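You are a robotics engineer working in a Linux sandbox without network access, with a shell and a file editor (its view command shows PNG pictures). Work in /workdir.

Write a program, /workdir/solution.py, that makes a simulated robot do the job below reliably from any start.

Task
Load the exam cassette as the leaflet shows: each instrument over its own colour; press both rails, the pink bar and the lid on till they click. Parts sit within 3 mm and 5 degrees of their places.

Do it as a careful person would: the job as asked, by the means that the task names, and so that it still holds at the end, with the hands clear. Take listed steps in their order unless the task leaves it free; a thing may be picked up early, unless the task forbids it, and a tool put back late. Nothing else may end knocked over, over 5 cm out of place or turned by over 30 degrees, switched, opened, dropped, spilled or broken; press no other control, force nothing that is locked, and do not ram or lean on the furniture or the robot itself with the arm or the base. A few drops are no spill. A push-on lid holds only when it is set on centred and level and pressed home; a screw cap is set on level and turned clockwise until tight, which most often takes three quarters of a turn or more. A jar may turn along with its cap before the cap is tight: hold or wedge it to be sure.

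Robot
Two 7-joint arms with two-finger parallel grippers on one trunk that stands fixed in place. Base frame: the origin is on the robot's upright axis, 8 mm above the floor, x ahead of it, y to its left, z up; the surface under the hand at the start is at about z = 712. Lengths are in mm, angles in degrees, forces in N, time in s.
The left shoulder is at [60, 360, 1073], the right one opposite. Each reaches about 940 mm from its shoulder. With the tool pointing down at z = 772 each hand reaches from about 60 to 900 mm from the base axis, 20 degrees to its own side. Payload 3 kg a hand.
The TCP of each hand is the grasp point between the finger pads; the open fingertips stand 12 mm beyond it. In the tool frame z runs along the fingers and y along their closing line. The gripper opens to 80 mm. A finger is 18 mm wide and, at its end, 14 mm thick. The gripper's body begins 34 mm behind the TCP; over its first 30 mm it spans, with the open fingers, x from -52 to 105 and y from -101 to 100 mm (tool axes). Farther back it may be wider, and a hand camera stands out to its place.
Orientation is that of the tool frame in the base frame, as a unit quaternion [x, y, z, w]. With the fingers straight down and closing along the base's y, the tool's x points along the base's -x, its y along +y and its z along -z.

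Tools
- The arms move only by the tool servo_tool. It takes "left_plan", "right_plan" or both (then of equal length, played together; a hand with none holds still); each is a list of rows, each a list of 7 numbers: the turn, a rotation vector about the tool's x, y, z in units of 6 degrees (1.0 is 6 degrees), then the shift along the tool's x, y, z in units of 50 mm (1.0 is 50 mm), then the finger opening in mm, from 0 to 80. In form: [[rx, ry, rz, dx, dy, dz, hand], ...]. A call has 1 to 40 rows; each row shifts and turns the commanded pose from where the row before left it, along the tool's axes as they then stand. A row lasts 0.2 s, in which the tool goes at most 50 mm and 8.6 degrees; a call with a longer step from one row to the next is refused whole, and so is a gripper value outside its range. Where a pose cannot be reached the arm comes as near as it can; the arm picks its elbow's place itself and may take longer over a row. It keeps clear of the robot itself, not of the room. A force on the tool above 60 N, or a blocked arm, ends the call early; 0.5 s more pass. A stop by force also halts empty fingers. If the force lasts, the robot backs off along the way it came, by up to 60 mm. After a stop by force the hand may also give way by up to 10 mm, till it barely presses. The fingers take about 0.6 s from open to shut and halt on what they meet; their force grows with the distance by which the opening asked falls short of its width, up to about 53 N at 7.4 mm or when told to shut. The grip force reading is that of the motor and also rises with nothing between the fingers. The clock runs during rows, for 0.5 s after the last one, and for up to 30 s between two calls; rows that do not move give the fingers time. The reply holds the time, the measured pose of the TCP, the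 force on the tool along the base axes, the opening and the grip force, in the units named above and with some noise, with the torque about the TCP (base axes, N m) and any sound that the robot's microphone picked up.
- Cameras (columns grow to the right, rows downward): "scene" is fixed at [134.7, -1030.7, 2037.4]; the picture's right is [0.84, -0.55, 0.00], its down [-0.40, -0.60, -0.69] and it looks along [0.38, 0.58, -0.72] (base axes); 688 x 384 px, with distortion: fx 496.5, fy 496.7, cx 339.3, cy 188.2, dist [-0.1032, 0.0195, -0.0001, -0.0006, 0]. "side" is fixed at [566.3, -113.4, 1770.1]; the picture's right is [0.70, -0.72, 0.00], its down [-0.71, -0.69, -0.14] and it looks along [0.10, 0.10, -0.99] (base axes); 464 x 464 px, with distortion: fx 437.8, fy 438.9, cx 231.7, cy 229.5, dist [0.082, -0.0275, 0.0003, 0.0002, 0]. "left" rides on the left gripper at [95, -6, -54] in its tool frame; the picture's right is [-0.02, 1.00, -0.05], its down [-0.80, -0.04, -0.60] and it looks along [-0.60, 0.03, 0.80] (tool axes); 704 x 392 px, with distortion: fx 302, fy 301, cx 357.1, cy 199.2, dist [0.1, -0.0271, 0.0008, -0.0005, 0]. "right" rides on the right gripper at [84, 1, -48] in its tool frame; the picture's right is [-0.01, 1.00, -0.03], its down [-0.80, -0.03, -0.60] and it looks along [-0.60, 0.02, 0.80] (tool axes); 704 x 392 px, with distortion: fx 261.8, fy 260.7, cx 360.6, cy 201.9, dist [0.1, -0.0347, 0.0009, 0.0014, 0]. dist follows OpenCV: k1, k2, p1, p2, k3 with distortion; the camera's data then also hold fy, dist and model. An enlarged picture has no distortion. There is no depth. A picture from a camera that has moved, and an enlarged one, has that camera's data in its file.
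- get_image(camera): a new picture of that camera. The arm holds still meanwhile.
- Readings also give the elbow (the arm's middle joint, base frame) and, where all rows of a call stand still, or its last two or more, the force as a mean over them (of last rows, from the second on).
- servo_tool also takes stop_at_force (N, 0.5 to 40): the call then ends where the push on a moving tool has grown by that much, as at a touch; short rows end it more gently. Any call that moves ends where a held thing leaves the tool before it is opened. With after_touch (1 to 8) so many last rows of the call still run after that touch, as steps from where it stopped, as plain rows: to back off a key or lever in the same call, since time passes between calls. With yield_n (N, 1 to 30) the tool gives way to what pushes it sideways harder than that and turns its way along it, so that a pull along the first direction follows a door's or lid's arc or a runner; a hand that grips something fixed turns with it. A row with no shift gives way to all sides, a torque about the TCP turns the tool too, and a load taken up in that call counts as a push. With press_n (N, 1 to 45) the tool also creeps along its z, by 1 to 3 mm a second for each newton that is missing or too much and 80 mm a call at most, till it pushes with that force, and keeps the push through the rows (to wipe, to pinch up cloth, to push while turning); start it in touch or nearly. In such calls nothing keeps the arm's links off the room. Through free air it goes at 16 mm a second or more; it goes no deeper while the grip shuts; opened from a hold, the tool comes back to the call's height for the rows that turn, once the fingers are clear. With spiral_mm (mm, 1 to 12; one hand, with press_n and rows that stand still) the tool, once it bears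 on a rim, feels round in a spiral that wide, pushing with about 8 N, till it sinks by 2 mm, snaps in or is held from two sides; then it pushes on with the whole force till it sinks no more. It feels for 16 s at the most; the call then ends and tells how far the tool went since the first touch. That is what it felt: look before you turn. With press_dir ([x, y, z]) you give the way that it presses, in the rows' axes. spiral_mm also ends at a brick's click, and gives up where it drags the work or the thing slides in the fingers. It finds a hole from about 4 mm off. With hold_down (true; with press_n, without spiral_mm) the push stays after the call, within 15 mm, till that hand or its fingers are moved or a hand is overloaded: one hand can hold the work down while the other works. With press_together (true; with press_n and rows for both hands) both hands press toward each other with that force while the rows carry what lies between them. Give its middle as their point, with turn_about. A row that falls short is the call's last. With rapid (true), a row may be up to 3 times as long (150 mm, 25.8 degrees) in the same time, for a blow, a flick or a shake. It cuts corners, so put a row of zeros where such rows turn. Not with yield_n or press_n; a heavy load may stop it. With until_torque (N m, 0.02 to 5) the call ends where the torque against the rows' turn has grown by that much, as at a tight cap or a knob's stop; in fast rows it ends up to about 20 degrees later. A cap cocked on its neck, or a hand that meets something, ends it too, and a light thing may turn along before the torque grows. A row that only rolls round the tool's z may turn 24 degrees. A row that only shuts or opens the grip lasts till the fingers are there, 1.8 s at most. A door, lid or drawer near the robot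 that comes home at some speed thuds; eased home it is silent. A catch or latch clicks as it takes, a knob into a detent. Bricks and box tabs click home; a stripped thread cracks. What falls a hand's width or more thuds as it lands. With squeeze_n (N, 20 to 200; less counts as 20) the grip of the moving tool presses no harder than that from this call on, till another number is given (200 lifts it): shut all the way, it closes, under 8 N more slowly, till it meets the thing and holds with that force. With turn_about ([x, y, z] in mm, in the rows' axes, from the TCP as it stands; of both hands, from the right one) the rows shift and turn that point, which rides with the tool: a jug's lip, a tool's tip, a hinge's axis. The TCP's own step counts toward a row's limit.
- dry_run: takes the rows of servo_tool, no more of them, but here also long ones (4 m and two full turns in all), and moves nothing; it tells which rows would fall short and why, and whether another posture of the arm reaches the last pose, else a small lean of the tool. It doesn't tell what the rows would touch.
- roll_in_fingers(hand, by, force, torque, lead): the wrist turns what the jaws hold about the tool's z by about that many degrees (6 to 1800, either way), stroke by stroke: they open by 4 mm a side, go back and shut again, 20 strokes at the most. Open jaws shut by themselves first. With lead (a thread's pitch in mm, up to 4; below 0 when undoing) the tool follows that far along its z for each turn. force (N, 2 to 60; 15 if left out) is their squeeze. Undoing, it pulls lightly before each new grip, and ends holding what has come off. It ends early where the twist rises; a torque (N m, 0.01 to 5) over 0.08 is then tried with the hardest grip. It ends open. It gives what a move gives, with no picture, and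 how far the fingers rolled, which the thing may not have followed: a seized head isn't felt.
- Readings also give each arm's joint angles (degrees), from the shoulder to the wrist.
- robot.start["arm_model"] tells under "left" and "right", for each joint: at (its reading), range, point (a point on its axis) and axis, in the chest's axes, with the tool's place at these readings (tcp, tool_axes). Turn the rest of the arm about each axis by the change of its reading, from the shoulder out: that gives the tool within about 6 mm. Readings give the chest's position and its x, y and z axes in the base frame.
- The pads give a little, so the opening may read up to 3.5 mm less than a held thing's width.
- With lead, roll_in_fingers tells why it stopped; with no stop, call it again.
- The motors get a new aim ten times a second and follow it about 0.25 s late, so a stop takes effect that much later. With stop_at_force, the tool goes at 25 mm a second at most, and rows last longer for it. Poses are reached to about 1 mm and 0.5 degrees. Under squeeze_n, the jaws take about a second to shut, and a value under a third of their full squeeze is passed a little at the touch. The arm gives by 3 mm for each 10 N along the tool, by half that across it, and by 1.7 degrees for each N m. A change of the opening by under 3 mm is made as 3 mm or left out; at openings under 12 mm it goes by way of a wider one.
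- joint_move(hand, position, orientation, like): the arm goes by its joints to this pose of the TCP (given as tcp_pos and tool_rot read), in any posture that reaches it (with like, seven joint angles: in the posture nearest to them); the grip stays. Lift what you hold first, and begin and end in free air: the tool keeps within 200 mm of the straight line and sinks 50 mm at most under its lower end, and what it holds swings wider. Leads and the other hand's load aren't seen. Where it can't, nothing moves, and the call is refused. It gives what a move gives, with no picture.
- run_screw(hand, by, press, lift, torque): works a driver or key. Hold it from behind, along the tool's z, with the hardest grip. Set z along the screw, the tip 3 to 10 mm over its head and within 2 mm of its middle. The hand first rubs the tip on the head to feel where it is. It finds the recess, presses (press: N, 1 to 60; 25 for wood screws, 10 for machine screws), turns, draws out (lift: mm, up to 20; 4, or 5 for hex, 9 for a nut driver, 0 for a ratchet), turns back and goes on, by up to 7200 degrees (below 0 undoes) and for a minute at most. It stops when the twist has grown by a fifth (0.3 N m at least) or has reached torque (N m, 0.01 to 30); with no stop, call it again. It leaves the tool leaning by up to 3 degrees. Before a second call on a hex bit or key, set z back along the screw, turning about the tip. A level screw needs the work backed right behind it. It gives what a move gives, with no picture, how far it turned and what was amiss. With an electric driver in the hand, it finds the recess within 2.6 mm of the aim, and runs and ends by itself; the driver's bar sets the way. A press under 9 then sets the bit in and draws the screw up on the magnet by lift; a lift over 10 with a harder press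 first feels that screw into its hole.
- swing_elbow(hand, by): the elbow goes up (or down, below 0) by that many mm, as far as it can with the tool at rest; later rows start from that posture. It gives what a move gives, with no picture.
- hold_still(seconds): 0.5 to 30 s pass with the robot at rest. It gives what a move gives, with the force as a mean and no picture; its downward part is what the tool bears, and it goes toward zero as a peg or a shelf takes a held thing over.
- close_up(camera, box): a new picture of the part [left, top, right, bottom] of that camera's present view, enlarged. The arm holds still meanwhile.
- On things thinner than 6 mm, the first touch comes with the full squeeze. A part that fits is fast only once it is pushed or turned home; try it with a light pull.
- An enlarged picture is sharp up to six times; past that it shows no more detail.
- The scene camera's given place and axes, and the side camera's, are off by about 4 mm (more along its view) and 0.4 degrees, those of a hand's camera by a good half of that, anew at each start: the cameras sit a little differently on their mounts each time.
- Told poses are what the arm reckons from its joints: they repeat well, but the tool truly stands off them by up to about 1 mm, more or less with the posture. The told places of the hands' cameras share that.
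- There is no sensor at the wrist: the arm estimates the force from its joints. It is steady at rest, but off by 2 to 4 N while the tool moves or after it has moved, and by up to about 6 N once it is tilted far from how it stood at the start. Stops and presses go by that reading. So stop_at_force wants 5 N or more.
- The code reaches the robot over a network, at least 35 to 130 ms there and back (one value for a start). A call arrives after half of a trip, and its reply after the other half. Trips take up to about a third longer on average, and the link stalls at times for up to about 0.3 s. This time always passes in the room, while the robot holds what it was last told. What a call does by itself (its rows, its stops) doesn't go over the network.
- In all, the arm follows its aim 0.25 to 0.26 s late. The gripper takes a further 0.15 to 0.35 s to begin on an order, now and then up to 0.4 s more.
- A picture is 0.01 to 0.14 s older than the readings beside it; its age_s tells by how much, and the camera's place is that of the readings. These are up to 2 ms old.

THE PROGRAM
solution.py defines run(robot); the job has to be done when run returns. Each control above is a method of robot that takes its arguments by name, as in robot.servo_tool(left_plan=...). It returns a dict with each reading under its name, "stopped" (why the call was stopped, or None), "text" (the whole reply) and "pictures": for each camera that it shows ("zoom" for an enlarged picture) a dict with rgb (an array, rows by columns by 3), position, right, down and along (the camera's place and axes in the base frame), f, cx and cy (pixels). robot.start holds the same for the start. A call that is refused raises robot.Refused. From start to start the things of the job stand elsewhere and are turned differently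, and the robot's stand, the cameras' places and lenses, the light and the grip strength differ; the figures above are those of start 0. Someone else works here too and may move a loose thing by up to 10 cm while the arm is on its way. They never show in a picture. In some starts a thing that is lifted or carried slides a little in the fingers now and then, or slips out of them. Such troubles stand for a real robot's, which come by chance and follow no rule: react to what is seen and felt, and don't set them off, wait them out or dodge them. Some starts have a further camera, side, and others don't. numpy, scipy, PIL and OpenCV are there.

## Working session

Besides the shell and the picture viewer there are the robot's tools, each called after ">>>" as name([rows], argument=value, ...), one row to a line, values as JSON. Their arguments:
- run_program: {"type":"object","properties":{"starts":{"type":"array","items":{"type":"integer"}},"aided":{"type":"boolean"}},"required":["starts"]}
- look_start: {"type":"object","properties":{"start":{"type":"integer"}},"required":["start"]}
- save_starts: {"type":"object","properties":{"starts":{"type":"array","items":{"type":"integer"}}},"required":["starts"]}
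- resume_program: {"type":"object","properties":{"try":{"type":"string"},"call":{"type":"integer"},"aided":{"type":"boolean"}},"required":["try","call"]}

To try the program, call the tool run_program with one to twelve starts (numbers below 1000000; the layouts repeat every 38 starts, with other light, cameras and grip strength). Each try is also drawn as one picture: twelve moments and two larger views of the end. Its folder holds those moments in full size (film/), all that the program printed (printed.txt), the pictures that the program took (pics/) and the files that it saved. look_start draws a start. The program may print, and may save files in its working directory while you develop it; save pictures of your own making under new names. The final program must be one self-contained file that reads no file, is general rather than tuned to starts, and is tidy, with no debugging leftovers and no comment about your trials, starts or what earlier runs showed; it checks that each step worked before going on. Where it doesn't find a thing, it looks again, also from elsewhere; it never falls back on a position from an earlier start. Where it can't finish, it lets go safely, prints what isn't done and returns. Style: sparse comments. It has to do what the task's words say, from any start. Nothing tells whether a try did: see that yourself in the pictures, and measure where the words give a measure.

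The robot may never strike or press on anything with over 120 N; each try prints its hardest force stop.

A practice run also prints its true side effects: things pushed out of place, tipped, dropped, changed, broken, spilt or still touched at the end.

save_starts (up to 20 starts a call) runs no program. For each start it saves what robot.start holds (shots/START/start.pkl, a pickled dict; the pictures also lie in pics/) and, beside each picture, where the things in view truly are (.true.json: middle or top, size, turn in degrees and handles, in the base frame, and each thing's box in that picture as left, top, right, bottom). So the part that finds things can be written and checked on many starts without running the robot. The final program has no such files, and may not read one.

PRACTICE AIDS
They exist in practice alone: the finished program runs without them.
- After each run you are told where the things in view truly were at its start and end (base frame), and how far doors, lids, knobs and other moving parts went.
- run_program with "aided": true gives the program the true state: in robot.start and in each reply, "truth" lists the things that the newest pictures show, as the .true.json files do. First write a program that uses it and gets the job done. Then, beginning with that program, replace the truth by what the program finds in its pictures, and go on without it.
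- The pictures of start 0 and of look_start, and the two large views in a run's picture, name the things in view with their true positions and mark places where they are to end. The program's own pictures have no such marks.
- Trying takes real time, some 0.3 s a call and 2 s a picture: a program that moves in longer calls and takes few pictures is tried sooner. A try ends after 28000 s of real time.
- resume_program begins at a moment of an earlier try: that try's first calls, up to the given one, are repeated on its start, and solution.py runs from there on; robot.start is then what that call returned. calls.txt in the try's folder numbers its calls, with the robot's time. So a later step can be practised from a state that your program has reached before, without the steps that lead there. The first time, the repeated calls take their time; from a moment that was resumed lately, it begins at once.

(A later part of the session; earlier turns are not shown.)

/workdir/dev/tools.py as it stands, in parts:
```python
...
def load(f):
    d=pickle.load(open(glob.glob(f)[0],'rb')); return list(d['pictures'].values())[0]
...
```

```bash
cd /workdir; cat runs/007_start0/printed.txt
```

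```text
big err [-0.1 -0.1  0.7] [0.07 0.09 0.14] F [-0.3, 2.0, 1.0] 3.2 73.1 79.9
zero err [-0.3 -0.3  0.2] [ 0.07  0.09 -0.1 ] F [-0.2, 1.2, 1.7] 3.9 73.3 79.9
zero err [-0.3 -0.4  0.2] [ 0.07  0.09 -0.1 ] F [0.2, 1.4, 1.8] 4.7 73.3 79.9
zero err [-0.3 -0.3  0.2] [ 0.07  0.09 -0.1 ] F [0.0, 1.2, 1.7] 5.4 73.3 79.9
hold err [-0.3 -0.4  0.2] [ 0.07  0.09 -0.1 ] F [0.0, 1.3, 1.9] 7.0 73.3 79.9
x.3 err [-0.6 -0.3  0.2] [ 0.07  0.09 -0.1 ] F [0.0, 1.4, 1.9] 7.7 73.3 79.9
x.3 err [-0.9 -0.3  0.2] [ 0.07  0.09 -0.1 ] F [-0.2, 1.1, 1.6] 8.5 73.3 79.9
x.3 err [-0.8  0.   0.3] [ 0.07  0.09 -0.1 ] F [1.0, 0.2, -0.2] 9.2 73.1 79.9
x.3 err [-0.1 -0.5  0.6] [ 0.07  0.09 -0.1 ] F [-0.6, 1.2, 1.3] 10.0 72.8 79.9
y1 err [-0.4 -0.2  0.3] [ 0.07  0.09 -0.1 ] F [0.3, 0.6, -0.1] 10.8 72.8 79.9
y1 err [ 0.3 -0.5  0.3] [ 0.07  0.09 -0.1 ] F [-0.5, 0.2, -1.2] 11.5 72.4 79.9
y1 err [-0.1  0.   0.4] [ 0.07  0.09 -0.1 ] F [-0.3, 0.4, -0.9] 12.3 72.4 79.9
y1 err [0.3 0.  0. ] [ 0.07  0.09 -0.1 ] F [0.5, -0.3, -0.8] 13.0 72.0 79.9
z3 err [ 0.3 -0.1  0.8] [ 0.07  0.09 -0.1 ] F [0.4, 0.7, -0.3] 13.8 72.0 79.9
z3 err [ 0.4 -0.1 -0.2] [ 0.07  0.09 -0.1 ] F [0.3, 1.0, 1.0] 14.5 71.9 79.9
z3 err [ 0.  -0.2  0.7] [ 0.07  0.09 -0.1 ] F [0.6, -0.2, 0.5] 15.3 71.9 79.9
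z3 err [ 0.   0.1 -0.2] [ 0.07  0.09 -0.1 ] F [0.4, 0.6, 0.0] 16.0 71.7 79.9
z10 err [-0.1 -0.1  0.1] [ 0.07  0.09 -0.1 ] F [-1.0, -1.3, -1.5] 16.8 72.1 79.9
z10 err [-0.2  0.2  0.3] [ 0.07  0.09 -0.1 ] F [0.1, 0.1, -1.5] 17.6 72.5 79.9
z10 err [-0.2  0.1 -0.3] [ 0.07  0.09 -0.1 ] F [0.5, -1.1, -1.9] 18.3 72.6 79.9
z10 slow err [0.2 0.4 0.3] [ 0.07  0.09 -0.1 ] F [-0.5, 0.7, -0.3] 20.9 72.2 79.9
z10 slow err [-0.4  0.1  0.2] [ 0.07  0.09 -0.1 ] F [2.0, 1.1, 0.8] 23.4 72.1 79.9
z10 slow err [-0.1  0.4  0.2] [ 0.07  0.09 -0.1 ] F [-1.1, 0.9, 0.3] 26.0 71.7 79.9
z10 still err [0.  0.2 0. ] [ 0.07  0.09 -0.1 ] F [-1.2, -0.9, -0.4] 27.4 72.0 79.9
z10 still err [-0.2 -0.3  0.9] [ 0.07  0.09 -0.1 ] F [2.3, 0.2, -1.0] 28.7 72.5 79.9
z10 still err [-0.2 -0.2  0.8] [ 0.07  0.09 -0.1 ] F [0.7, -0.1, -0.6] 30.1 72.7 79.9
z10 guard err [-0.2 -0.3  0.4] [ 0.07  0.09 -0.1 ] F [1.2, 1.3, 2.2] 31.0 72.4 79.9
z10 guard err [-0.2 -0.6  0.1] [ 0.07  0.09 -0.1 ] F [1.3, 1.1, 1.8] 32.0 72.2 79.9
z10 guard err [0.1 0.  0.6] [ 0.07  0.09 -0.1 ] F [-0.3, -0.5, 0.4] 32.9 71.7 79.9
yaw.2 err [0.1 0.  0.4] [ 0.07  0.09 -0.3 ] F [0.0, -0.8, 0.4] 33.7 71.7 79.9
yaw.2 err [ 0.1 -0.1  0.4] [ 0.07  0.09 -0.01] F [-0.3, -0.9, -0.1] 34.5 71.7 79.9
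yaw.2 err [0.1 0.  0.3] [ 0.07  0.09 -0.21] F [-0.3, -0.9, -0.2] 35.2 71.7 79.9
away err [-0.7  0.2  0.3] [ 0.25 -0.06 -0.21] F [0.8, -0.4, 0.6] 36.6 110.1 79.9
back err [0.2 0.1 0.8] [ 0.06  0.25 -0.21] F [-0.1, -1.2, 0.1] 37.9 71.3 79.9
hold err [ 0.1 -0.1  0.8] [ 0.07  0.09 -0.21] F [1.8, 0.1, 0.5] 39.0 71.7 79.9
away err [-0.5 -0.7  0.4] [ 0.25 -0.06 -0.21] F [0.8, 0.4, -1.4] 40.3 110.1 79.9
back err [-0.1  0.1 -0.2] [ 0.04  0.41 -0.21] F [-0.1, -1.3, -0.3] 41.7 71.4 79.9
hold err [0.1 0.3 0.2] [ 0.07  0.09 -0.21] F [0.0, 0.5, -0.3] 42.7 71.7 79.9
away err [-0.6 -0.1  1. ] [ 0.25 -0.06 -0.21] F [-0.7, 0.2, -0.9] 44.1 110.1 79.9
back err [ 0.2  0.2 -0.3] [ 0.04  0.41 -0.21] F [-0.7, -0.7, -0.9] 45.4 71.2 79.9
hold err [-0.1  0.2  0. ] [ 0.07  0.09 -0.21] F [-0.2, -0.3, -0.8] 46.5 71.8 79.9
gap20 err [-0.1  0.2  0. ] [ 0.07  0.09 -0.21] F [-0.2, -0.3, -0.9] 48.0 71.8 20.4
gap17 err [-0.1  0.2  0.1] [ 0.07  0.09 -0.21] F [-0.4, -0.3, -0.7] 49.3 71.8 17.4
gap15 err [-0.1  0.2  0.1] [ 0.07  0.09 -0.21] F [-0.3, -0.4, -0.6] 50.6 71.8 14.4
gap13 err [-0.1  0.2  0. ] [ 0.07  0.09 -0.21] F [-0.3, -0.2, -0.8] 51.3 71.8 14.4
gap11 err [-0.1  0.2  0. ] [ 0.07  0.09 -0.21] F [-0.2, -0.2, -0.9] 52.6 71.8 11.5
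gap8 err [-0.1  0.2  0. ] [ 0.07  0.09 -0.21] F [0.0, -0.2, -0.8] 53.9 71.8 8.1
gap12 err [-0.1  0.2  0. ] [ 0.07  0.09 -0.21] F [-0.2, -0.5, -0.5] 55.1 71.8 12.2
{'stopped': None, 'text': 'right hand would fall short: row 1 (row 1: the arm is stretched; short by 93.0 mm and 0.0 degrees; no clear posture reaches the last pose from here)', 'right hand would fall short': 'row 1 (row 1: the arm is stretched; short by 93.0 mm and 0.0 degrees; no clear posture reaches the last pose from here)', 'pictures': {}}
['stopped', 'text', 'taken', 'pictures']
```

```bash
cd /workdir; mkdir -p src; cat > src/a_geom.py <<'E'
"""Loads the exam cassette: two rails, eight instruments, the hold-down bar and the lid."""
import itertools

import cv2
import numpy as np
from scipy.optimize import least_squares, linear_sum_assignment
from scipy.spatial.transform import Rotation

X, Y, Z = np.eye(3)


# ---------------------------------------------------------------- geometry

def vec(*values):
    return np.array(values, float)


def norm(v):
    return np.linalg.norm(v, axis=-1)


def unit(v):
    return v / np.maximum(norm(v), 1e-9)[..., None]


def flat(v):
    return v * vec(1, 1, 0)


def turn(degrees):
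    return Rotation.from_rotvec(degrees, degrees=True).as_matrix()


def turn_of(R):
    return Rotation.from_matrix(R).as_rotvec(degrees=True)


def heading(v):
    return np.degrees(np.arctan2(v[1], v[0]))


def wrap(angle, period=360):
    return (angle + period / 2) % period - period / 2


def swing(a, b):
    """The shortest turn, as a rotation vector, that takes direction a to direction b."""
    axis = np.cross(a, b)
    return unit(axis) * np.degrees(np.arctan2(norm(axis), a @ b))


def grid(xs, ys, zs):
    return np.array(list(itertools.product(xs, ys, zs)), float)


class Pose:
    def __init__(self, p=(0, 0, 0), R=None):
        self.p = np.array(p, float)
        self.R = np.eye(3) if R is None else R
        self.x, self.y, self.z = self.R.T

    def __call__(self, points):
        return np.asarray(points, float) @ self.R.T + self.p

    def __mul__(self, other):
        return Pose(self(other.p), self.R @ other.R)

    def __add__(self, shift):
        return Pose(self.p + shift, self.R)

    def inv(self):
        return Pose(-self.p @ self.R, self.R.T)

    def local(self, points):
        return (points - self.p) @ self.R

    def nudged(self, six):
        return self * Pose(six[:3], turn(six[3:6]))

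    def turned(self, degrees, about=None):
        about = self.p if about is None else about
        R = turn(degrees)
        return Pose(about + R @ (self.p - about), R @ self.R)


def level(p, yaw):
    return Pose(p, turn(Z * yaw))


E
cat > src/c_arm.py <<'E'
# ---------------------------------------------------------------- arms

DOWN = turn(Y * 180)
TIP = 12
HAND_CORNERS = np.vstack([grid([-9, 9], [-20, 20], [TIP]), grid([-32, 32], [-101, 101], [-34]),
                          grid([-52, 108], [-25, 25], [-34])])


def aim(yaw, direction=-Z):
    """Tool axes with the fingers along direction; at yaw 0 the camera is on the robot's side."""
    return turn(swing(-Z, unit(direction))) @ turn(Z * yaw) @ DOWN


class Arm:
    STRETCH = 712
    WRIST_BACK, WRIST_ASIDE = 207, 88

    def __init__(self, robot, side):
        self.robot, self.side = robot, side
        self.sign = 1 if side == "left" else -1
        self.shoulder = vec(*robot.start["chest position"]) + robot.start["arm_model"][side]["point"][0]
        self.read(robot.start)
        self.goal = self.pose
        self.opening = 80
        self.camera = Camera(robot, side, self.pose)

    def read(self, reply):
        side = self.side
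        self.pose = Pose(reply[side + "_tcp_pos"], Rotation.from_quat(reply[side + "_tool_rot"]).as_matrix())
        self.force = vec(*reply[side + "_ft_force"])
        self.gap = reply[side + "_finger_gap"]
        self.stopped = reply["stopped"]
        self.text = reply["text"]

    def slack(self, pose):
        """How much farther the arm could stretch at this tool pose."""
        to_shoulder = pose.local(self.shoulder) + Z * self.WRIST_BACK
        return self.STRETCH - np.hypot(to_shoulder[2], norm(to_shoulder[:2]) - self.WRIST_ASIDE)

    def outward(self, p):
        return unit(flat(p - self.shoulder))

    def twist(self, pose):
        """The lean of the tool, its yaw within the wrist's range, and how far that is from mid-range."""
        lean = swing(-Z, pose.z)
        middle = heading(self.outward(pose.p - pose.z * self.WRIST_BACK)) - 45 * self.sign
        off = wrap(heading(-turn(-lean) @ pose.x) - middle)
        return lean, middle + off, abs(off)

    def can(self, *poses, spare=0):
        return all(self.slack(pose) >= spare and self.twist(pose)[2] < 152 for pose in poses)

    def rows(self, poses, step):
        rows, at = [], self.goal
        for pose in poses:
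            start = at
            (lean0, yaw0, _), (lean1, yaw1, _) = self.twist(start), self.twist(pose)
            count = int(max(norm(pose.p - start.p) / step, np.hypot(norm(lean1 - lean0), yaw1 - yaw0) / 7)) + 1
            for t in np.arange(1, count + 1) / count:
                R = turn(lean0 + t * (lean1 - lean0)) @ aim(yaw0 + t * (yaw1 - yaw0))
                to = Pose(start.p + t * (pose.p - start.p), R)
                delta = at.inv() * to
                rows.append([*turn_of(delta.R) / 6, *delta.p / 50, self.opening])
                at = to
        self.goal = at
        return rows

    def still(self, count):
        return [[0, 0, 0, 0, 0, 0, self.opening]] * count

    def play(self, rows, **options):
        for first in range(0, len(rows), 40):
            plan = [[float(v) for v in row] for row in rows[first:first + 40]]
            self.read(self.robot.servo_tool(**{self.side + "_plan": plan}, **options))
            if self.stopped:
                break

    def move(self, *poses, step=40, opening=None, settle=1):
        if opening is not None:
            self.opening = opening
        self.play(self.rows(poses, step) + self.still(settle))
        miss = self.pose.p - self.goal.p
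        if self.stopped or norm(miss) > 2.5:
            print('MISS', self.side, np.round(miss, 1), self.text[-400:])
            self.goal = self.pose

    def view_pose(self, target, distance, yaw, floor, lean=0, angle=27):
        """A reachable tool pose whose camera sees target, clear of the fingers."""
        sight = self.camera.mount.p + distance * turn(-Y * angle) @ Z
        for extra in range(0, 60, 4):
            out = self.outward(target)
            R = aim(yaw, -Z + out * np.tan(np.radians(lean + extra)))
            pose = Pose(target - R @ sight, R)
            pose = pose + Z * max(0, floor - pose(HAND_CORNERS)[:, 2].min())
            if self.can(pose, spare=8):
                return pose
        return None


E
cat > src/b_cam.py <<'E'
# ---------------------------------------------------------------- cameras

def told_pose(picture):
    axes = np.column_stack([picture["right"], picture["down"], picture["along"]])
    return Pose(picture["position"], Rotation.from_matrix(axes).as_matrix())


class Camera:
    def __init__(self, robot, name, tool):
        self.robot, self.name = robot, name
        self.lens = robot.start["pictures"][name]
        self.mount = tool.inv() * told_pose(self.lens)
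        self.fix = np.zeros(6)

E
cat src/a_geom.py src/b_cam.py src/c_arm.py > solution.py; cat >> solution.py <<'E'
import pickle
def proj(c, pose, P):
    q = pose.local(P); x, y = q[:, 0] / q[:, 2], q[:, 1] / q[:, 2]
    return np.stack([c['cx'] + c['f'] * x, c['cy'] + c['fy'] * y], -1)
def run(robot):
    T = robot.start['truth']
    lid = [t for t in T if 'lid' in t['name']][0]
    k = lid['size'][0] / 213
    L = level([*lid['centre'][:2], lid['foot_top_z'][0]], lid['yaw'])
    C = L * Pose([-260 * k, -29 * k, 0])
    arms = {s: Arm(robot, s) for s in ('left', 'right')}
    log = dict(truth=T, start={a: b for a, b in robot.start.items()}, shots=[])
    def shot(arm, tag, P=None):
        if P is None:
            pic = robot.get_image(camera=arm.side)['pictures'][arm.side]; box = None
        else:
            uv = proj(arm.camera.lens, arm.pose * arm.camera.mount, P)
            box = [int(v) for v in (*np.clip(uv.min(0), 0, [700, 388]), *np.clip(uv.max(0), 3, [703, 391]))]
            pic = robot.close_up(camera=arm.side, box=box)['pictures']['zoom']
        log['shots'].append(dict(tag=tag, side=arm.side, pic=pic, p=arm.pose.p, R=arm.pose.R, gap=arm.gap, box=box))
    y0 = heading(C.y); floor = C.p[2] + 55
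    park = lambda a: Pose([450, 450 * a.sign, 950], aim(0))
    def look(arm, tag, target, d, yaw, P, lean=0):
        pose = arm.view_pose(target, d, yaw, floor, lean)
        if pose is None: print('no view', tag); return
        arm.move(pose, settle=2); shot(arm, tag, P)
    strip = C(grid([-105, 105], [-55, 55], [0]))
    l, r = arms['left'], arms['right']
    l.move(park(l))
    r.move(Pose([640, -180, 1020], aim(0)), settle=2); shot(r, 'over')
    for arm in (r, l):
        az = heading(arm.outward(C.p))
        for dy, d, lean in ((-60, 190, 0), (0, 260, 25), (60, 190, 0), (0, 170, 0)):
            look(arm, 'strip', C.p, d, (az if dy else y0) + dy, strip, lean)
        shot(arm, 'fingers', arm.pose(grid([-12, 12], [-62, 62], [-12, 16])))
        if arm is r:
            look(r, 'lid', L.p, 220, y0, L(grid([-115, 115], [-100, 100], [0])))
            for t in T:
                if 'rail' in t['name'] or 'bar' in t['name']:
                    Q = level(t['centre'], t['yaw'])
                    look(r, t['name'], Q.p, 160, y0, Q(grid([-115, 115], [-30, 30], [0])))
                    look(r, t['name'] + ' along', Q.p, 230, y0 + 90 + wrap(t['yaw'] - y0 - 90, 180), None)
            r.move(park(r))
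    K = C * Pose([-261 * k, -15, 13])
    look(l, 'rack', K.p, 200, y0, K(grid([-135, 135], [-85, 85], [0])))
    look(l, 'rack2', K.p, 200, y0 - 50, K(grid([-135, 135], [-85, 85], [0])))
    pickle.dump(log, open('log.pkl', 'wb'))
E
```

```text
(no output)
```

>>> run_program(starts=[0,1,4,13,19,20,28,45], aided=true)

```text
start 0: the program ran to its end; ended at 58 s after 40 calls; force stops 0; side effects: none; picture: runs/008_start0/film.png
truly, at the start (base frame, mm): mouth mirror middle [774.0, 184.0, 733.0], turned -76.0 degrees; sickle explorer middle [741.0, 274.0, 733.0], turned 104.0 degrees; pocket gauge middle [780.0, 120.0, 733.0], turned -76.0 degrees; gum curette middle [733.0, 305.0, 733.0], turned 104.0 degrees; spoon excavator middle [748.0, 243.0, 733.0], turned -76.0 degrees; amalgam packer middle [772.0, 151.0, 733.0], turned -76.0 degrees; liner applicator middle [725.0, 335.0, 733.0], turned 104.0 degrees; composite paddle middle [756.0, 212.0, 733.0], turned -76.0 degrees; notched rail middle [730.0, -314.0, 726.0], turned 110.0 degrees; notched rail middle [792.0, -301.0, 729.0], turned -76.0 degrees; hold-down bar middle [688.0, -95.0, 725.0], turned 104.0 degrees; slotted cassette lid middle [924.0, -267.0, 733.0], turned -76.0 degrees; exam cassette middle [831.0, -22.0, 738.0], turned -76.0 degrees; cassette set-up board middle [808.0, -28.0, 725.0], turned -76.0 degrees
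truly, at the end (base frame, mm): mouth mirror middle [774.0, 184.0, 733.0], turned -76.0 degrees; sickle explorer middle [741.0, 274.0, 733.0], turned 104.0 degrees; pocket gauge middle [780.0, 120.0, 733.0], turned -76.0 degrees; gum curette middle [733.0, 305.0, 733.0], turned 104.0 degrees; spoon excavator middle [748.0, 243.0, 733.0], turned -76.0 degrees; amalgam packer middle [772.0, 151.0, 733.0], turned -76.0 degrees; liner applicator middle [725.0, 335.0, 733.0], turned 104.0 degrees; composite paddle middle [756.0, 212.0, 733.0], turned -76.0 degrees; notched rail middle [730.0, -314.0, 726.0], turned 110.0 degrees; notched rail middle [792.0, -301.0, 729.0], turned -76.0 degrees; hold-down bar middle [688.0, -95.0, 725.0], turned 104.0 degrees; slotted cassette lid middle [924.0, -267.0, 733.0], turned -76.0 degrees; cassette set-up board middle [808.0, -28.0, 725.0], turned -76.0 degrees; exam cassette middle [831.0, -22.0, 738.0], turned -76.0 degrees; cassette leaflet middle [1099.0, 25.0, 847.0], turned -75.0 degrees

start 1: the program ran to its end; ended at 60 s after 40 calls; force stops 0; side effects: none; picture: runs/008_start1/film.png
truly, at the start (base frame, mm): mouth mirror middle [795.0, 37.0, 743.0], turned -91.0 degrees; sickle explorer middle [787.0, 130.0, 743.0], turned -91.0 degrees; pocket gauge middle [783.0, -25.0, 743.0], turned -91.0 degrees; gum curette middle [787.0, 161.0, 743.0], turned 89.0 degrees; spoon excavator middle [786.0, 99.0, 743.0], turned -91.0 degrees; amalgam packer middle [784.0, 6.0, 743.0], turned -91.0 degrees; liner applicator middle [788.0, 192.0, 743.0], turned 89.0 degrees; composite paddle middle [785.0, 68.0, 743.0], turned -91.0 degrees; notched rail middle [594.0, -434.0, 729.0], turned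 86.0 degrees; notched rail middle [682.0, -424.0, 740.0], turned -91.0 degrees; hold-down bar middle [599.0, -183.0, 733.0], turned 74.0 degrees; slotted cassette lid middle [816.0, -427.0, 744.0], turned -91.0 degrees; cassette set-up board middle [770.0, -172.0, 736.0], turned -91.0 degrees; exam cassette middle [794.0, -172.0, 749.0], turned -91.0 degrees
truly, at the end (base frame, mm): mouth mirror middle [795.0, 37.0, 743.0], turned -91.0 degrees; sickle explorer middle [787.0, 130.0, 743.0], turned -91.0 degrees; pocket gauge middle [783.0, -25.0, 743.0], turned -91.0 degrees; gum curette middle [787.0, 161.0, 743.0], turned 89.0 degrees; spoon excavator middle [786.0, 99.0, 743.0], turned -91.0 degrees; amalgam packer middle [784.0, 6.0, 743.0], turned -91.0 degrees; liner applicator middle [788.0, 192.0, 743.0], turned 89.0 degrees; composite paddle middle [785.0, 68.0, 743.0], turned -91.0 degrees; notched rail middle [594.0, -434.0, 729.0], turned 86.0 degrees; notched rail middle [682.0, -424.0, 740.0], turned -91.0 degrees; hold-down bar middle [599.0, -183.0, 733.0], turned 74.0 degrees; slotted cassette lid middle [816.0, -427.0, 744.0], turned -91.0 degrees; cassette set-up board middle [770.0, -172.0, 736.0], turned -91.0 degrees; exam cassette middle [794.0, -172.0, 749.0], turned -91.0 degrees; cassette leaflet middle [1124.0, -114.0, 867.0], turned -90.0 degrees

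start 4: the program ran to its end; ended at 60 s after 40 calls; force stops 0; side effects: none; picture: runs/008_start4/film.png
truly, at the start (base frame, mm): mouth mirror middle [794.0, 116.0, 735.0], turned -98.0 degrees; sickle explorer middle [797.0, 209.0, 735.0], turned -98.0 degrees; pocket gauge middle [775.0, 56.0, 735.0], turned -98.0 degrees; gum curette middle [806.0, 270.0, 735.0], turned -98.0 degrees; spoon excavator middle [793.0, 179.0, 735.0], turned -98.0 degrees; amalgam packer middle [779.0, 87.0, 735.0], turned -98.0 degrees; liner applicator middle [802.0, 240.0, 735.0], turned 82.0 degrees; composite paddle middle [788.0, 148.0, 735.0], turned -98.0 degrees; notched rail middle [573.0, -306.0, 732.0], turned 86.0 degrees; notched rail middle [534.0, -297.0, 724.0], turned 83.0 degrees; hold-down bar middle [612.0, -54.0, 728.0], turned -98.0 degrees; slotted cassette lid middle [759.0, -345.0, 736.0], turned -98.0 degrees; cassette set-up board middle [744.0, -88.0, 728.0], turned -98.0 degrees; exam cassette middle [767.0, -91.0, 741.0], turned -98.0 degrees
truly, at the end (base frame, mm): mouth mirror middle [794.0, 116.0, 735.0], turned -98.0 degrees; sickle explorer middle [797.0, 209.0, 735.0], turned -98.0 degrees; pocket gauge middle [775.0, 56.0, 735.0], turned -98.0 degrees; gum curette middle [806.0, 270.0, 735.0], turned -98.0 degrees; spoon excavator middle [793.0, 179.0, 735.0], turned -98.0 degrees; amalgam packer middle [779.0, 87.0, 735.0], turned -98.0 degrees; liner applicator middle [802.0, 240.0, 735.0], turned 82.0 degrees; composite paddle middle [788.0, 148.0, 735.0], turned -98.0 degrees; notched rail middle [573.0, -306.0, 732.0], turned 86.0 degrees; notched rail middle [534.0, -297.0, 724.0], turned 83.0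 degrees; hold-down bar middle [612.0, -54.0, 728.0], turned -98.0 degrees; slotted cassette lid middle [759.0, -345.0, 736.0], turned -98.0 degrees; cassette set-up board middle [744.0, -88.0, 728.0], turned -98.0 degrees; exam cassette middle [767.0, -91.0, 741.0], turned -98.0 degrees; cassette leaflet middle [1069.0, -44.0, 850.0], turned -108.0 degrees

start 13: the program ran to its end; ended at 60 s after 40 calls; force stops 0; side effects: none; picture: runs/008_start13/film.png
truly, at the start (base frame, mm): mouth mirror middle [784.0, 157.0, 742.0], turned -81.0 degrees; sickle explorer middle [760.0, 246.0, 742.0], turned -81.0 degrees; pocket gauge middle [784.0, 95.0, 742.0], turned -81.0 degrees; gum curette middle [755.0, 276.0, 742.0], turned 99.0 degrees; spoon excavator middle [765.0, 216.0, 742.0], turned -81.0 degrees; amalgam packer middle [779.0, 125.0, 742.0], turned -81.0 degrees; liner applicator middle [751.0, 307.0, 742.0], turned 99.0 degrees; composite paddle middle [769.0, 186.0, 742.0], turned -81.0 degrees; notched rail middle [712.0, -318.0, 738.0], turned -81.0 degrees; notched rail middle [683.0, -372.0, 731.0], turned -79.0 degrees; hold-down bar middle [674.0, -75.0, 734.0], turned 103.0 degrees; slotted cassette lid middle [886.0, -290.0, 742.0], turned -81.0 degrees; cassette set-up board middle [797.0, -50.0, 734.0], turned -81.0 degrees; exam cassette middle [820.0, -47.0, 747.0], turned -81.0 degrees
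truly, at the end (base frame, mm): mouth mirror middle [784.0, 157.0, 742.0], turned -81.0 degrees; sickle explorer middle [760.0, 246.0, 742.0], turned -81.0 degrees; pocket gauge middle [784.0, 95.0, 742.0], turned -81.0 degrees; gum curette middle [755.0, 276.0, 742.0], turned 99.0 degrees; spoon excavator middle [765.0, 216.0, 742.0], turned -81.0 degrees; amalgam packer middle [779.0, 125.0, 742.0], turned -81.0 degrees; liner applicator middle [751.0, 307.0, 742.0], turned 99.0 degrees; composite paddle middle [769.0, 186.0, 742.0], turned -81.0 degrees; notched rail middle [712.0, -318.0, 738.0], turned -81.0 degrees; notched rail middle [683.0, -372.0, 731.0], turned -79.0 degrees; hold-down bar middle [674.0, -75.0, 734.0], turned 103.0 degrees; slotted cassette lid middle [886.0, -290.0, 742.0], turned -81.0 degrees; cassette set-up board middle [797.0, -50.0, 734.0], turned -81.0 degrees; exam cassette middle [820.0, -47.0, 747.0], turned -81.0 degrees

start 19: the program ran to its end; ended at 59 s after 40 calls; force stops 0; side effects: none; picture: runs/008_start19/film.png
truly, at the start (base frame, mm): mouth mirror middle [768.0, 184.0, 737.0], turned -83.0 degrees; sickle explorer middle [745.0, 280.0, 737.0], turned 97.0 degrees; pocket gauge middle [766.0, 117.0, 737.0], turned -83.0 degrees; gum curette middle [740.0, 312.0, 737.0], turned -83.0 degrees; spoon excavator middle [749.0, 247.0, 737.0], turned -83.0 degrees; amalgam packer middle [762.0, 150.0, 737.0], turned -83.0 degrees; liner applicator middle [736.0, 344.0, 737.0], turned -83.0 degrees; composite paddle middle [753.0, 215.0, 737.0], turned -83.0 degrees; notched rail middle [639.0, -338.0, 725.0], turned -84.0 degrees; notched rail middle [726.0, -314.0, 733.0], turned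 -83.0 degrees; hold-down bar middle [630.0, 15.0, 729.0], turned 88.0 degrees; slotted cassette lid middle [865.0, -296.0, 737.0], turned -83.0 degrees; cassette set-up board middle [776.0, -38.0, 729.0], turned -83.0 degrees; exam cassette middle [801.0, -34.0, 742.0], turned -83.0 degrees
truly, at the end (base frame, mm): mouth mirror middle [768.0, 184.0, 737.0], turned -83.0 degrees; sickle explorer middle [745.0, 280.0, 737.0], turned 97.0 degrees; pocket gauge middle [766.0, 117.0, 737.0], turned -83.0 degrees; gum curette middle [740.0, 312.0, 737.0], turned -83.0 degrees; spoon excavator middle [749.0, 247.0, 737.0], turned -83.0 degrees; amalgam packer middle [762.0, 150.0, 737.0], turned -83.0 degrees; liner applicator middle [736.0, 344.0, 737.0], turned -83.0 degrees; composite paddle middle [753.0, 215.0, 737.0], turned -83.0 degrees; notched rail middle [639.0, -338.0, 725.0], turned -84.0 degrees; notched rail middle [726.0, -314.0, 733.0], turned -83.0 degrees; hold-down bar middle [630.0, 15.0, 729.0], turned 88.0 degrees; slotted cassette lid middle [865.0, -296.0, 737.0], turned -83.0 degrees; cassette set-up board middle [776.0, -38.0, 729.0], turned -83.0 degrees; exam cassette middle [801.0, -34.0, 742.0], turned -83.0 degrees; cassette leaflet middle [1108.0, -28.0, 852.0], turned -80.0 degrees

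start 20: the program ran to its end; ended at 61 s after 40 calls; force stops 0; side effects: none; picture: runs/008_start20/film.png
truly, at the start (base frame, mm): mouth mirror middle [795.0, -71.0, 735.0], turned -94.0 degrees; sickle explorer middle [792.0, 21.0, 735.0], turned -94.0 degrees; pocket gauge middle [780.0, -131.0, 735.0], turned -94.0 degrees; gum curette middle [796.0, 82.0, 735.0], turned 86.0 degrees; spoon excavator middle [789.0, -10.0, 735.0], turned -94.0 degrees; amalgam packer middle [782.0, -101.0, 735.0], turned -94.0 degrees; liner applicator middle [794.0, 51.0, 735.0], turned 86.0 degrees; composite paddle middle [787.0, -40.0, 735.0], turned -94.0 degrees; notched rail middle [602.0, -518.0, 731.0], turned -94.0 degrees; notched rail middle [661.0, -517.0, 731.0], turned -94.0 degrees; hold-down bar middle [578.0, -171.0, 720.0], turned -86.0 degrees; slotted cassette lid middle [792.0, -527.0, 735.0], turned -94.0 degrees; cassette set-up board middle [760.0, -275.0, 728.0], turned -94.0 degrees; exam cassette middle [783.0, -276.0, 740.0], turned -94.0 degrees
truly, at the end (base frame, mm): mouth mirror middle [795.0, -71.0, 735.0], turned -94.0 degrees; sickle explorer middle [792.0, 21.0, 735.0], turned -94.0 degrees; pocket gauge middle [780.0, -131.0, 735.0], turned -94.0 degrees; gum curette middle [796.0, 82.0, 735.0], turned 86.0 degrees; spoon excavator middle [789.0, -10.0, 735.0], turned -94.0 degrees; amalgam packer middle [782.0, -101.0, 735.0], turned -94.0 degrees; liner applicator middle [794.0, 51.0, 735.0], turned 86.0 degrees; composite paddle middle [787.0, -40.0, 735.0], turned -94.0 degrees; notched rail middle [602.0, -518.0, 731.0], turned -94.0 degrees; notched rail middle [661.0, -517.0, 731.0], turned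 -94.0 degrees; hold-down bar middle [578.0, -171.0, 720.0], turned -86.0 degrees; slotted cassette lid middle [792.0, -527.0, 735.0], turned -94.0 degrees; cassette set-up board middle [760.0, -275.0, 728.0], turned -94.0 degrees; exam cassette middle [783.0, -276.0, 740.0], turned -94.0 degrees; cassette leaflet middle [1069.0, -275.0, 840.0], turned -84.0 degrees

start 28: the program ran to its end; ended at 61 s after 40 calls; force stops 0; side effects: none; picture: runs/008_start28/film.png
truly, at the start (base frame, mm): mouth mirror middle [756.0, 305.0, 733.0], turned -79.0 degrees; sickle explorer middle [726.0, 400.0, 733.0], turned 101.0 degrees; pocket gauge middle [757.0, 238.0, 733.0], turned -79.0 degrees; gum curette middle [714.0, 465.0, 733.0], turned 101.0 degrees; spoon excavator middle [733.0, 368.0, 733.0], turned -79.0 degrees; amalgam packer middle [751.0, 271.0, 733.0], turned -79.0 degrees; liner applicator middle [720.0, 433.0, 733.0], turned 101.0 degrees; composite paddle middle [739.0, 336.0, 733.0], turned -79.0 degrees; notched rail middle [630.0, 33.0, 726.0], turned -86.0 degrees; notched rail middle [742.0, -198.0, 729.0], turned -79.0 degrees; hold-down bar middle [684.0, -253.0, 725.0], turned 97.0 degrees; slotted cassette lid middle [881.0, -171.0, 734.0], turned -79.0 degrees; cassette set-up board middle [777.0, 83.0, 725.0], turned -79.0 degrees; exam cassette middle [801.0, 88.0, 739.0], turned -79.0 degrees
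truly, at the end (base frame, mm): mouth mirror middle [756.0, 305.0, 733.0], turned -79.0 degrees; sickle explorer middle [726.0, 400.0, 733.0], turned 101.0 degrees; pocket gauge middle [757.0, 238.0, 733.0], turned -79.0 degrees; gum curette middle [714.0, 465.0, 733.0], turned 101.0 degrees; spoon excavator middle [733.0, 368.0, 733.0], turned -79.0 degrees; amalgam packer middle [751.0, 271.0, 733.0], turned -79.0 degrees; liner applicator middle [720.0, 433.0, 733.0], turned 101.0 degrees; composite paddle middle [739.0, 336.0, 733.0], turned -79.0 degrees; notched rail middle [630.0, 33.0, 726.0], turned -86.0 degrees; notched rail middle [742.0, -198.0, 729.0], turned -79.0 degrees; hold-down bar middle [684.0, -253.0, 725.0], turned 97.0 degrees; slotted cassette lid middle [881.0, -171.0, 734.0], turned -79.0 degrees; cassette set-up board middle [777.0, 83.0, 725.0], turned -79.0 degrees; exam cassette middle [801.0, 88.0, 739.0], turned -79.0 degrees

start 45: the program ran to its end; ended at 59 s after 40 calls; force stops 0; side effects: none; picture: runs/008_start45/film.png
truly, at the start (base frame, mm): mouth mirror middle [791.0, 315.0, 732.0], turned -88.0 degrees; sickle explorer middle [776.0, 444.0, 732.0], turned 92.0 degrees; pocket gauge middle [782.0, 250.0, 732.0], turned -88.0 degrees; gum curette middle [777.0, 412.0, 732.0], turned -88.0 degrees; spoon excavator middle [778.0, 379.0, 732.0], turned -88.0 degrees; amalgam packer middle [781.0, 282.0, 732.0], turned -88.0 degrees; liner applicator middle [775.0, 476.0, 732.0], turned -88.0 degrees; composite paddle middle [779.0, 347.0, 732.0], turned -88.0 degrees; notched rail middle [653.0, -174.0, 728.0], turned 92.0 degrees; notched rail middle [700.0, -172.0, 728.0], turned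 -88.0 degrees; hold-down bar middle [658.0, 80.0, 724.0], turned 86.0 degrees; slotted cassette lid middle [840.0, -168.0, 733.0], turned -88.0 degrees; cassette set-up board middle [777.0, 96.0, 724.0], turned -88.0 degrees; exam cassette middle [802.0, 96.0, 738.0], turned -88.0 degrees
truly, at the end (base frame, mm): mouth mirror middle [791.0, 315.0, 732.0], turned -88.0 degrees; sickle explorer middle [776.0, 444.0, 732.0], turned 92.0 degrees; pocket gauge middle [782.0, 250.0, 732.0], turned -88.0 degrees; gum curette middle [777.0, 412.0, 732.0], turned -88.0 degrees; spoon excavator middle [778.0, 379.0, 732.0], turned -88.0 degrees; amalgam packer middle [781.0, 282.0, 732.0], turned -88.0 degrees; liner applicator middle [775.0, 476.0, 732.0], turned -88.0 degrees; composite paddle middle [779.0, 347.0, 732.0], turned -88.0 degrees; notched rail middle [653.0, -174.0, 728.0], turned 92.0 degrees; notched rail middle [700.0, -172.0, 728.0], turned -88.0 degrees; hold-down bar middle [658.0, 80.0, 724.0], turned 86.0 degrees; slotted cassette lid middle [840.0, -168.0, 733.0], turned -88.0 degrees; cassette set-up board middle [777.0, 96.0, 724.0], turned -88.0 degrees; exam cassette middle [802.0, 96.0, 738.0], turned -88.0 degrees; cassette leaflet middle [1143.0, 223.0, 846.0], turned -90.0 degrees
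```

```bash
cd /workdir; cat > dev/show.py <<'E'
import pickle, sys, numpy as np, cv2
def mont(ims, cols, f, sc=1.0):
    ims=[cv2.resize(i,None,fx=sc,fy=sc,interpolation=cv2.INTER_AREA) for i in ims]
    h=max(i.shape[0] for i in ims); w=max(i.shape[1] for i in ims)
    W=np.zeros((h*((len(ims)+cols-1)//cols),w*cols,3),np.uint8)
    for k,i in enumerate(ims): W[h*(k//cols):h*(k//cols)+i.shape[0],w*(k%cols):w*(k%cols)+i.shape[1]]=i
    cv2.imwrite(f,W[...,::-1])
if __name__=='__main__':
    ims=[]
    for s in (1,4,13,19,20,28,45):
        L=pickle.load(open(f'runs/008_start{s}/log.pkl','rb'))['shots']
        for i in (0,3,5,7 if s!=13 else 9,19): ims.append(L[i]['pic']['rgb'][::-1,::-1])
    print([(i,s['tag']) for i,s in enumerate(L)])
    mont(ims,5,'out/a.png',.56)
E
python3 dev/show.py
```

```text
[(0, 'over'), (1, 'strip'), (2, 'strip'), (3, 'strip'), (4, 'strip'), (5, 'fingers'), (6, 'lid'), (7, 'notched rail'), (8, 'notched rail along'), (9, 'notched rail'), (10, 'notched rail along'), (11, 'hold-down bar'), (12, 'hold-down bar along'), (13, 'strip'), (14, 'strip'), (15, 'strip'), (16, 'strip'), (17, 'fingers'), (18, 'rack'), (19, 'rack2')]
```

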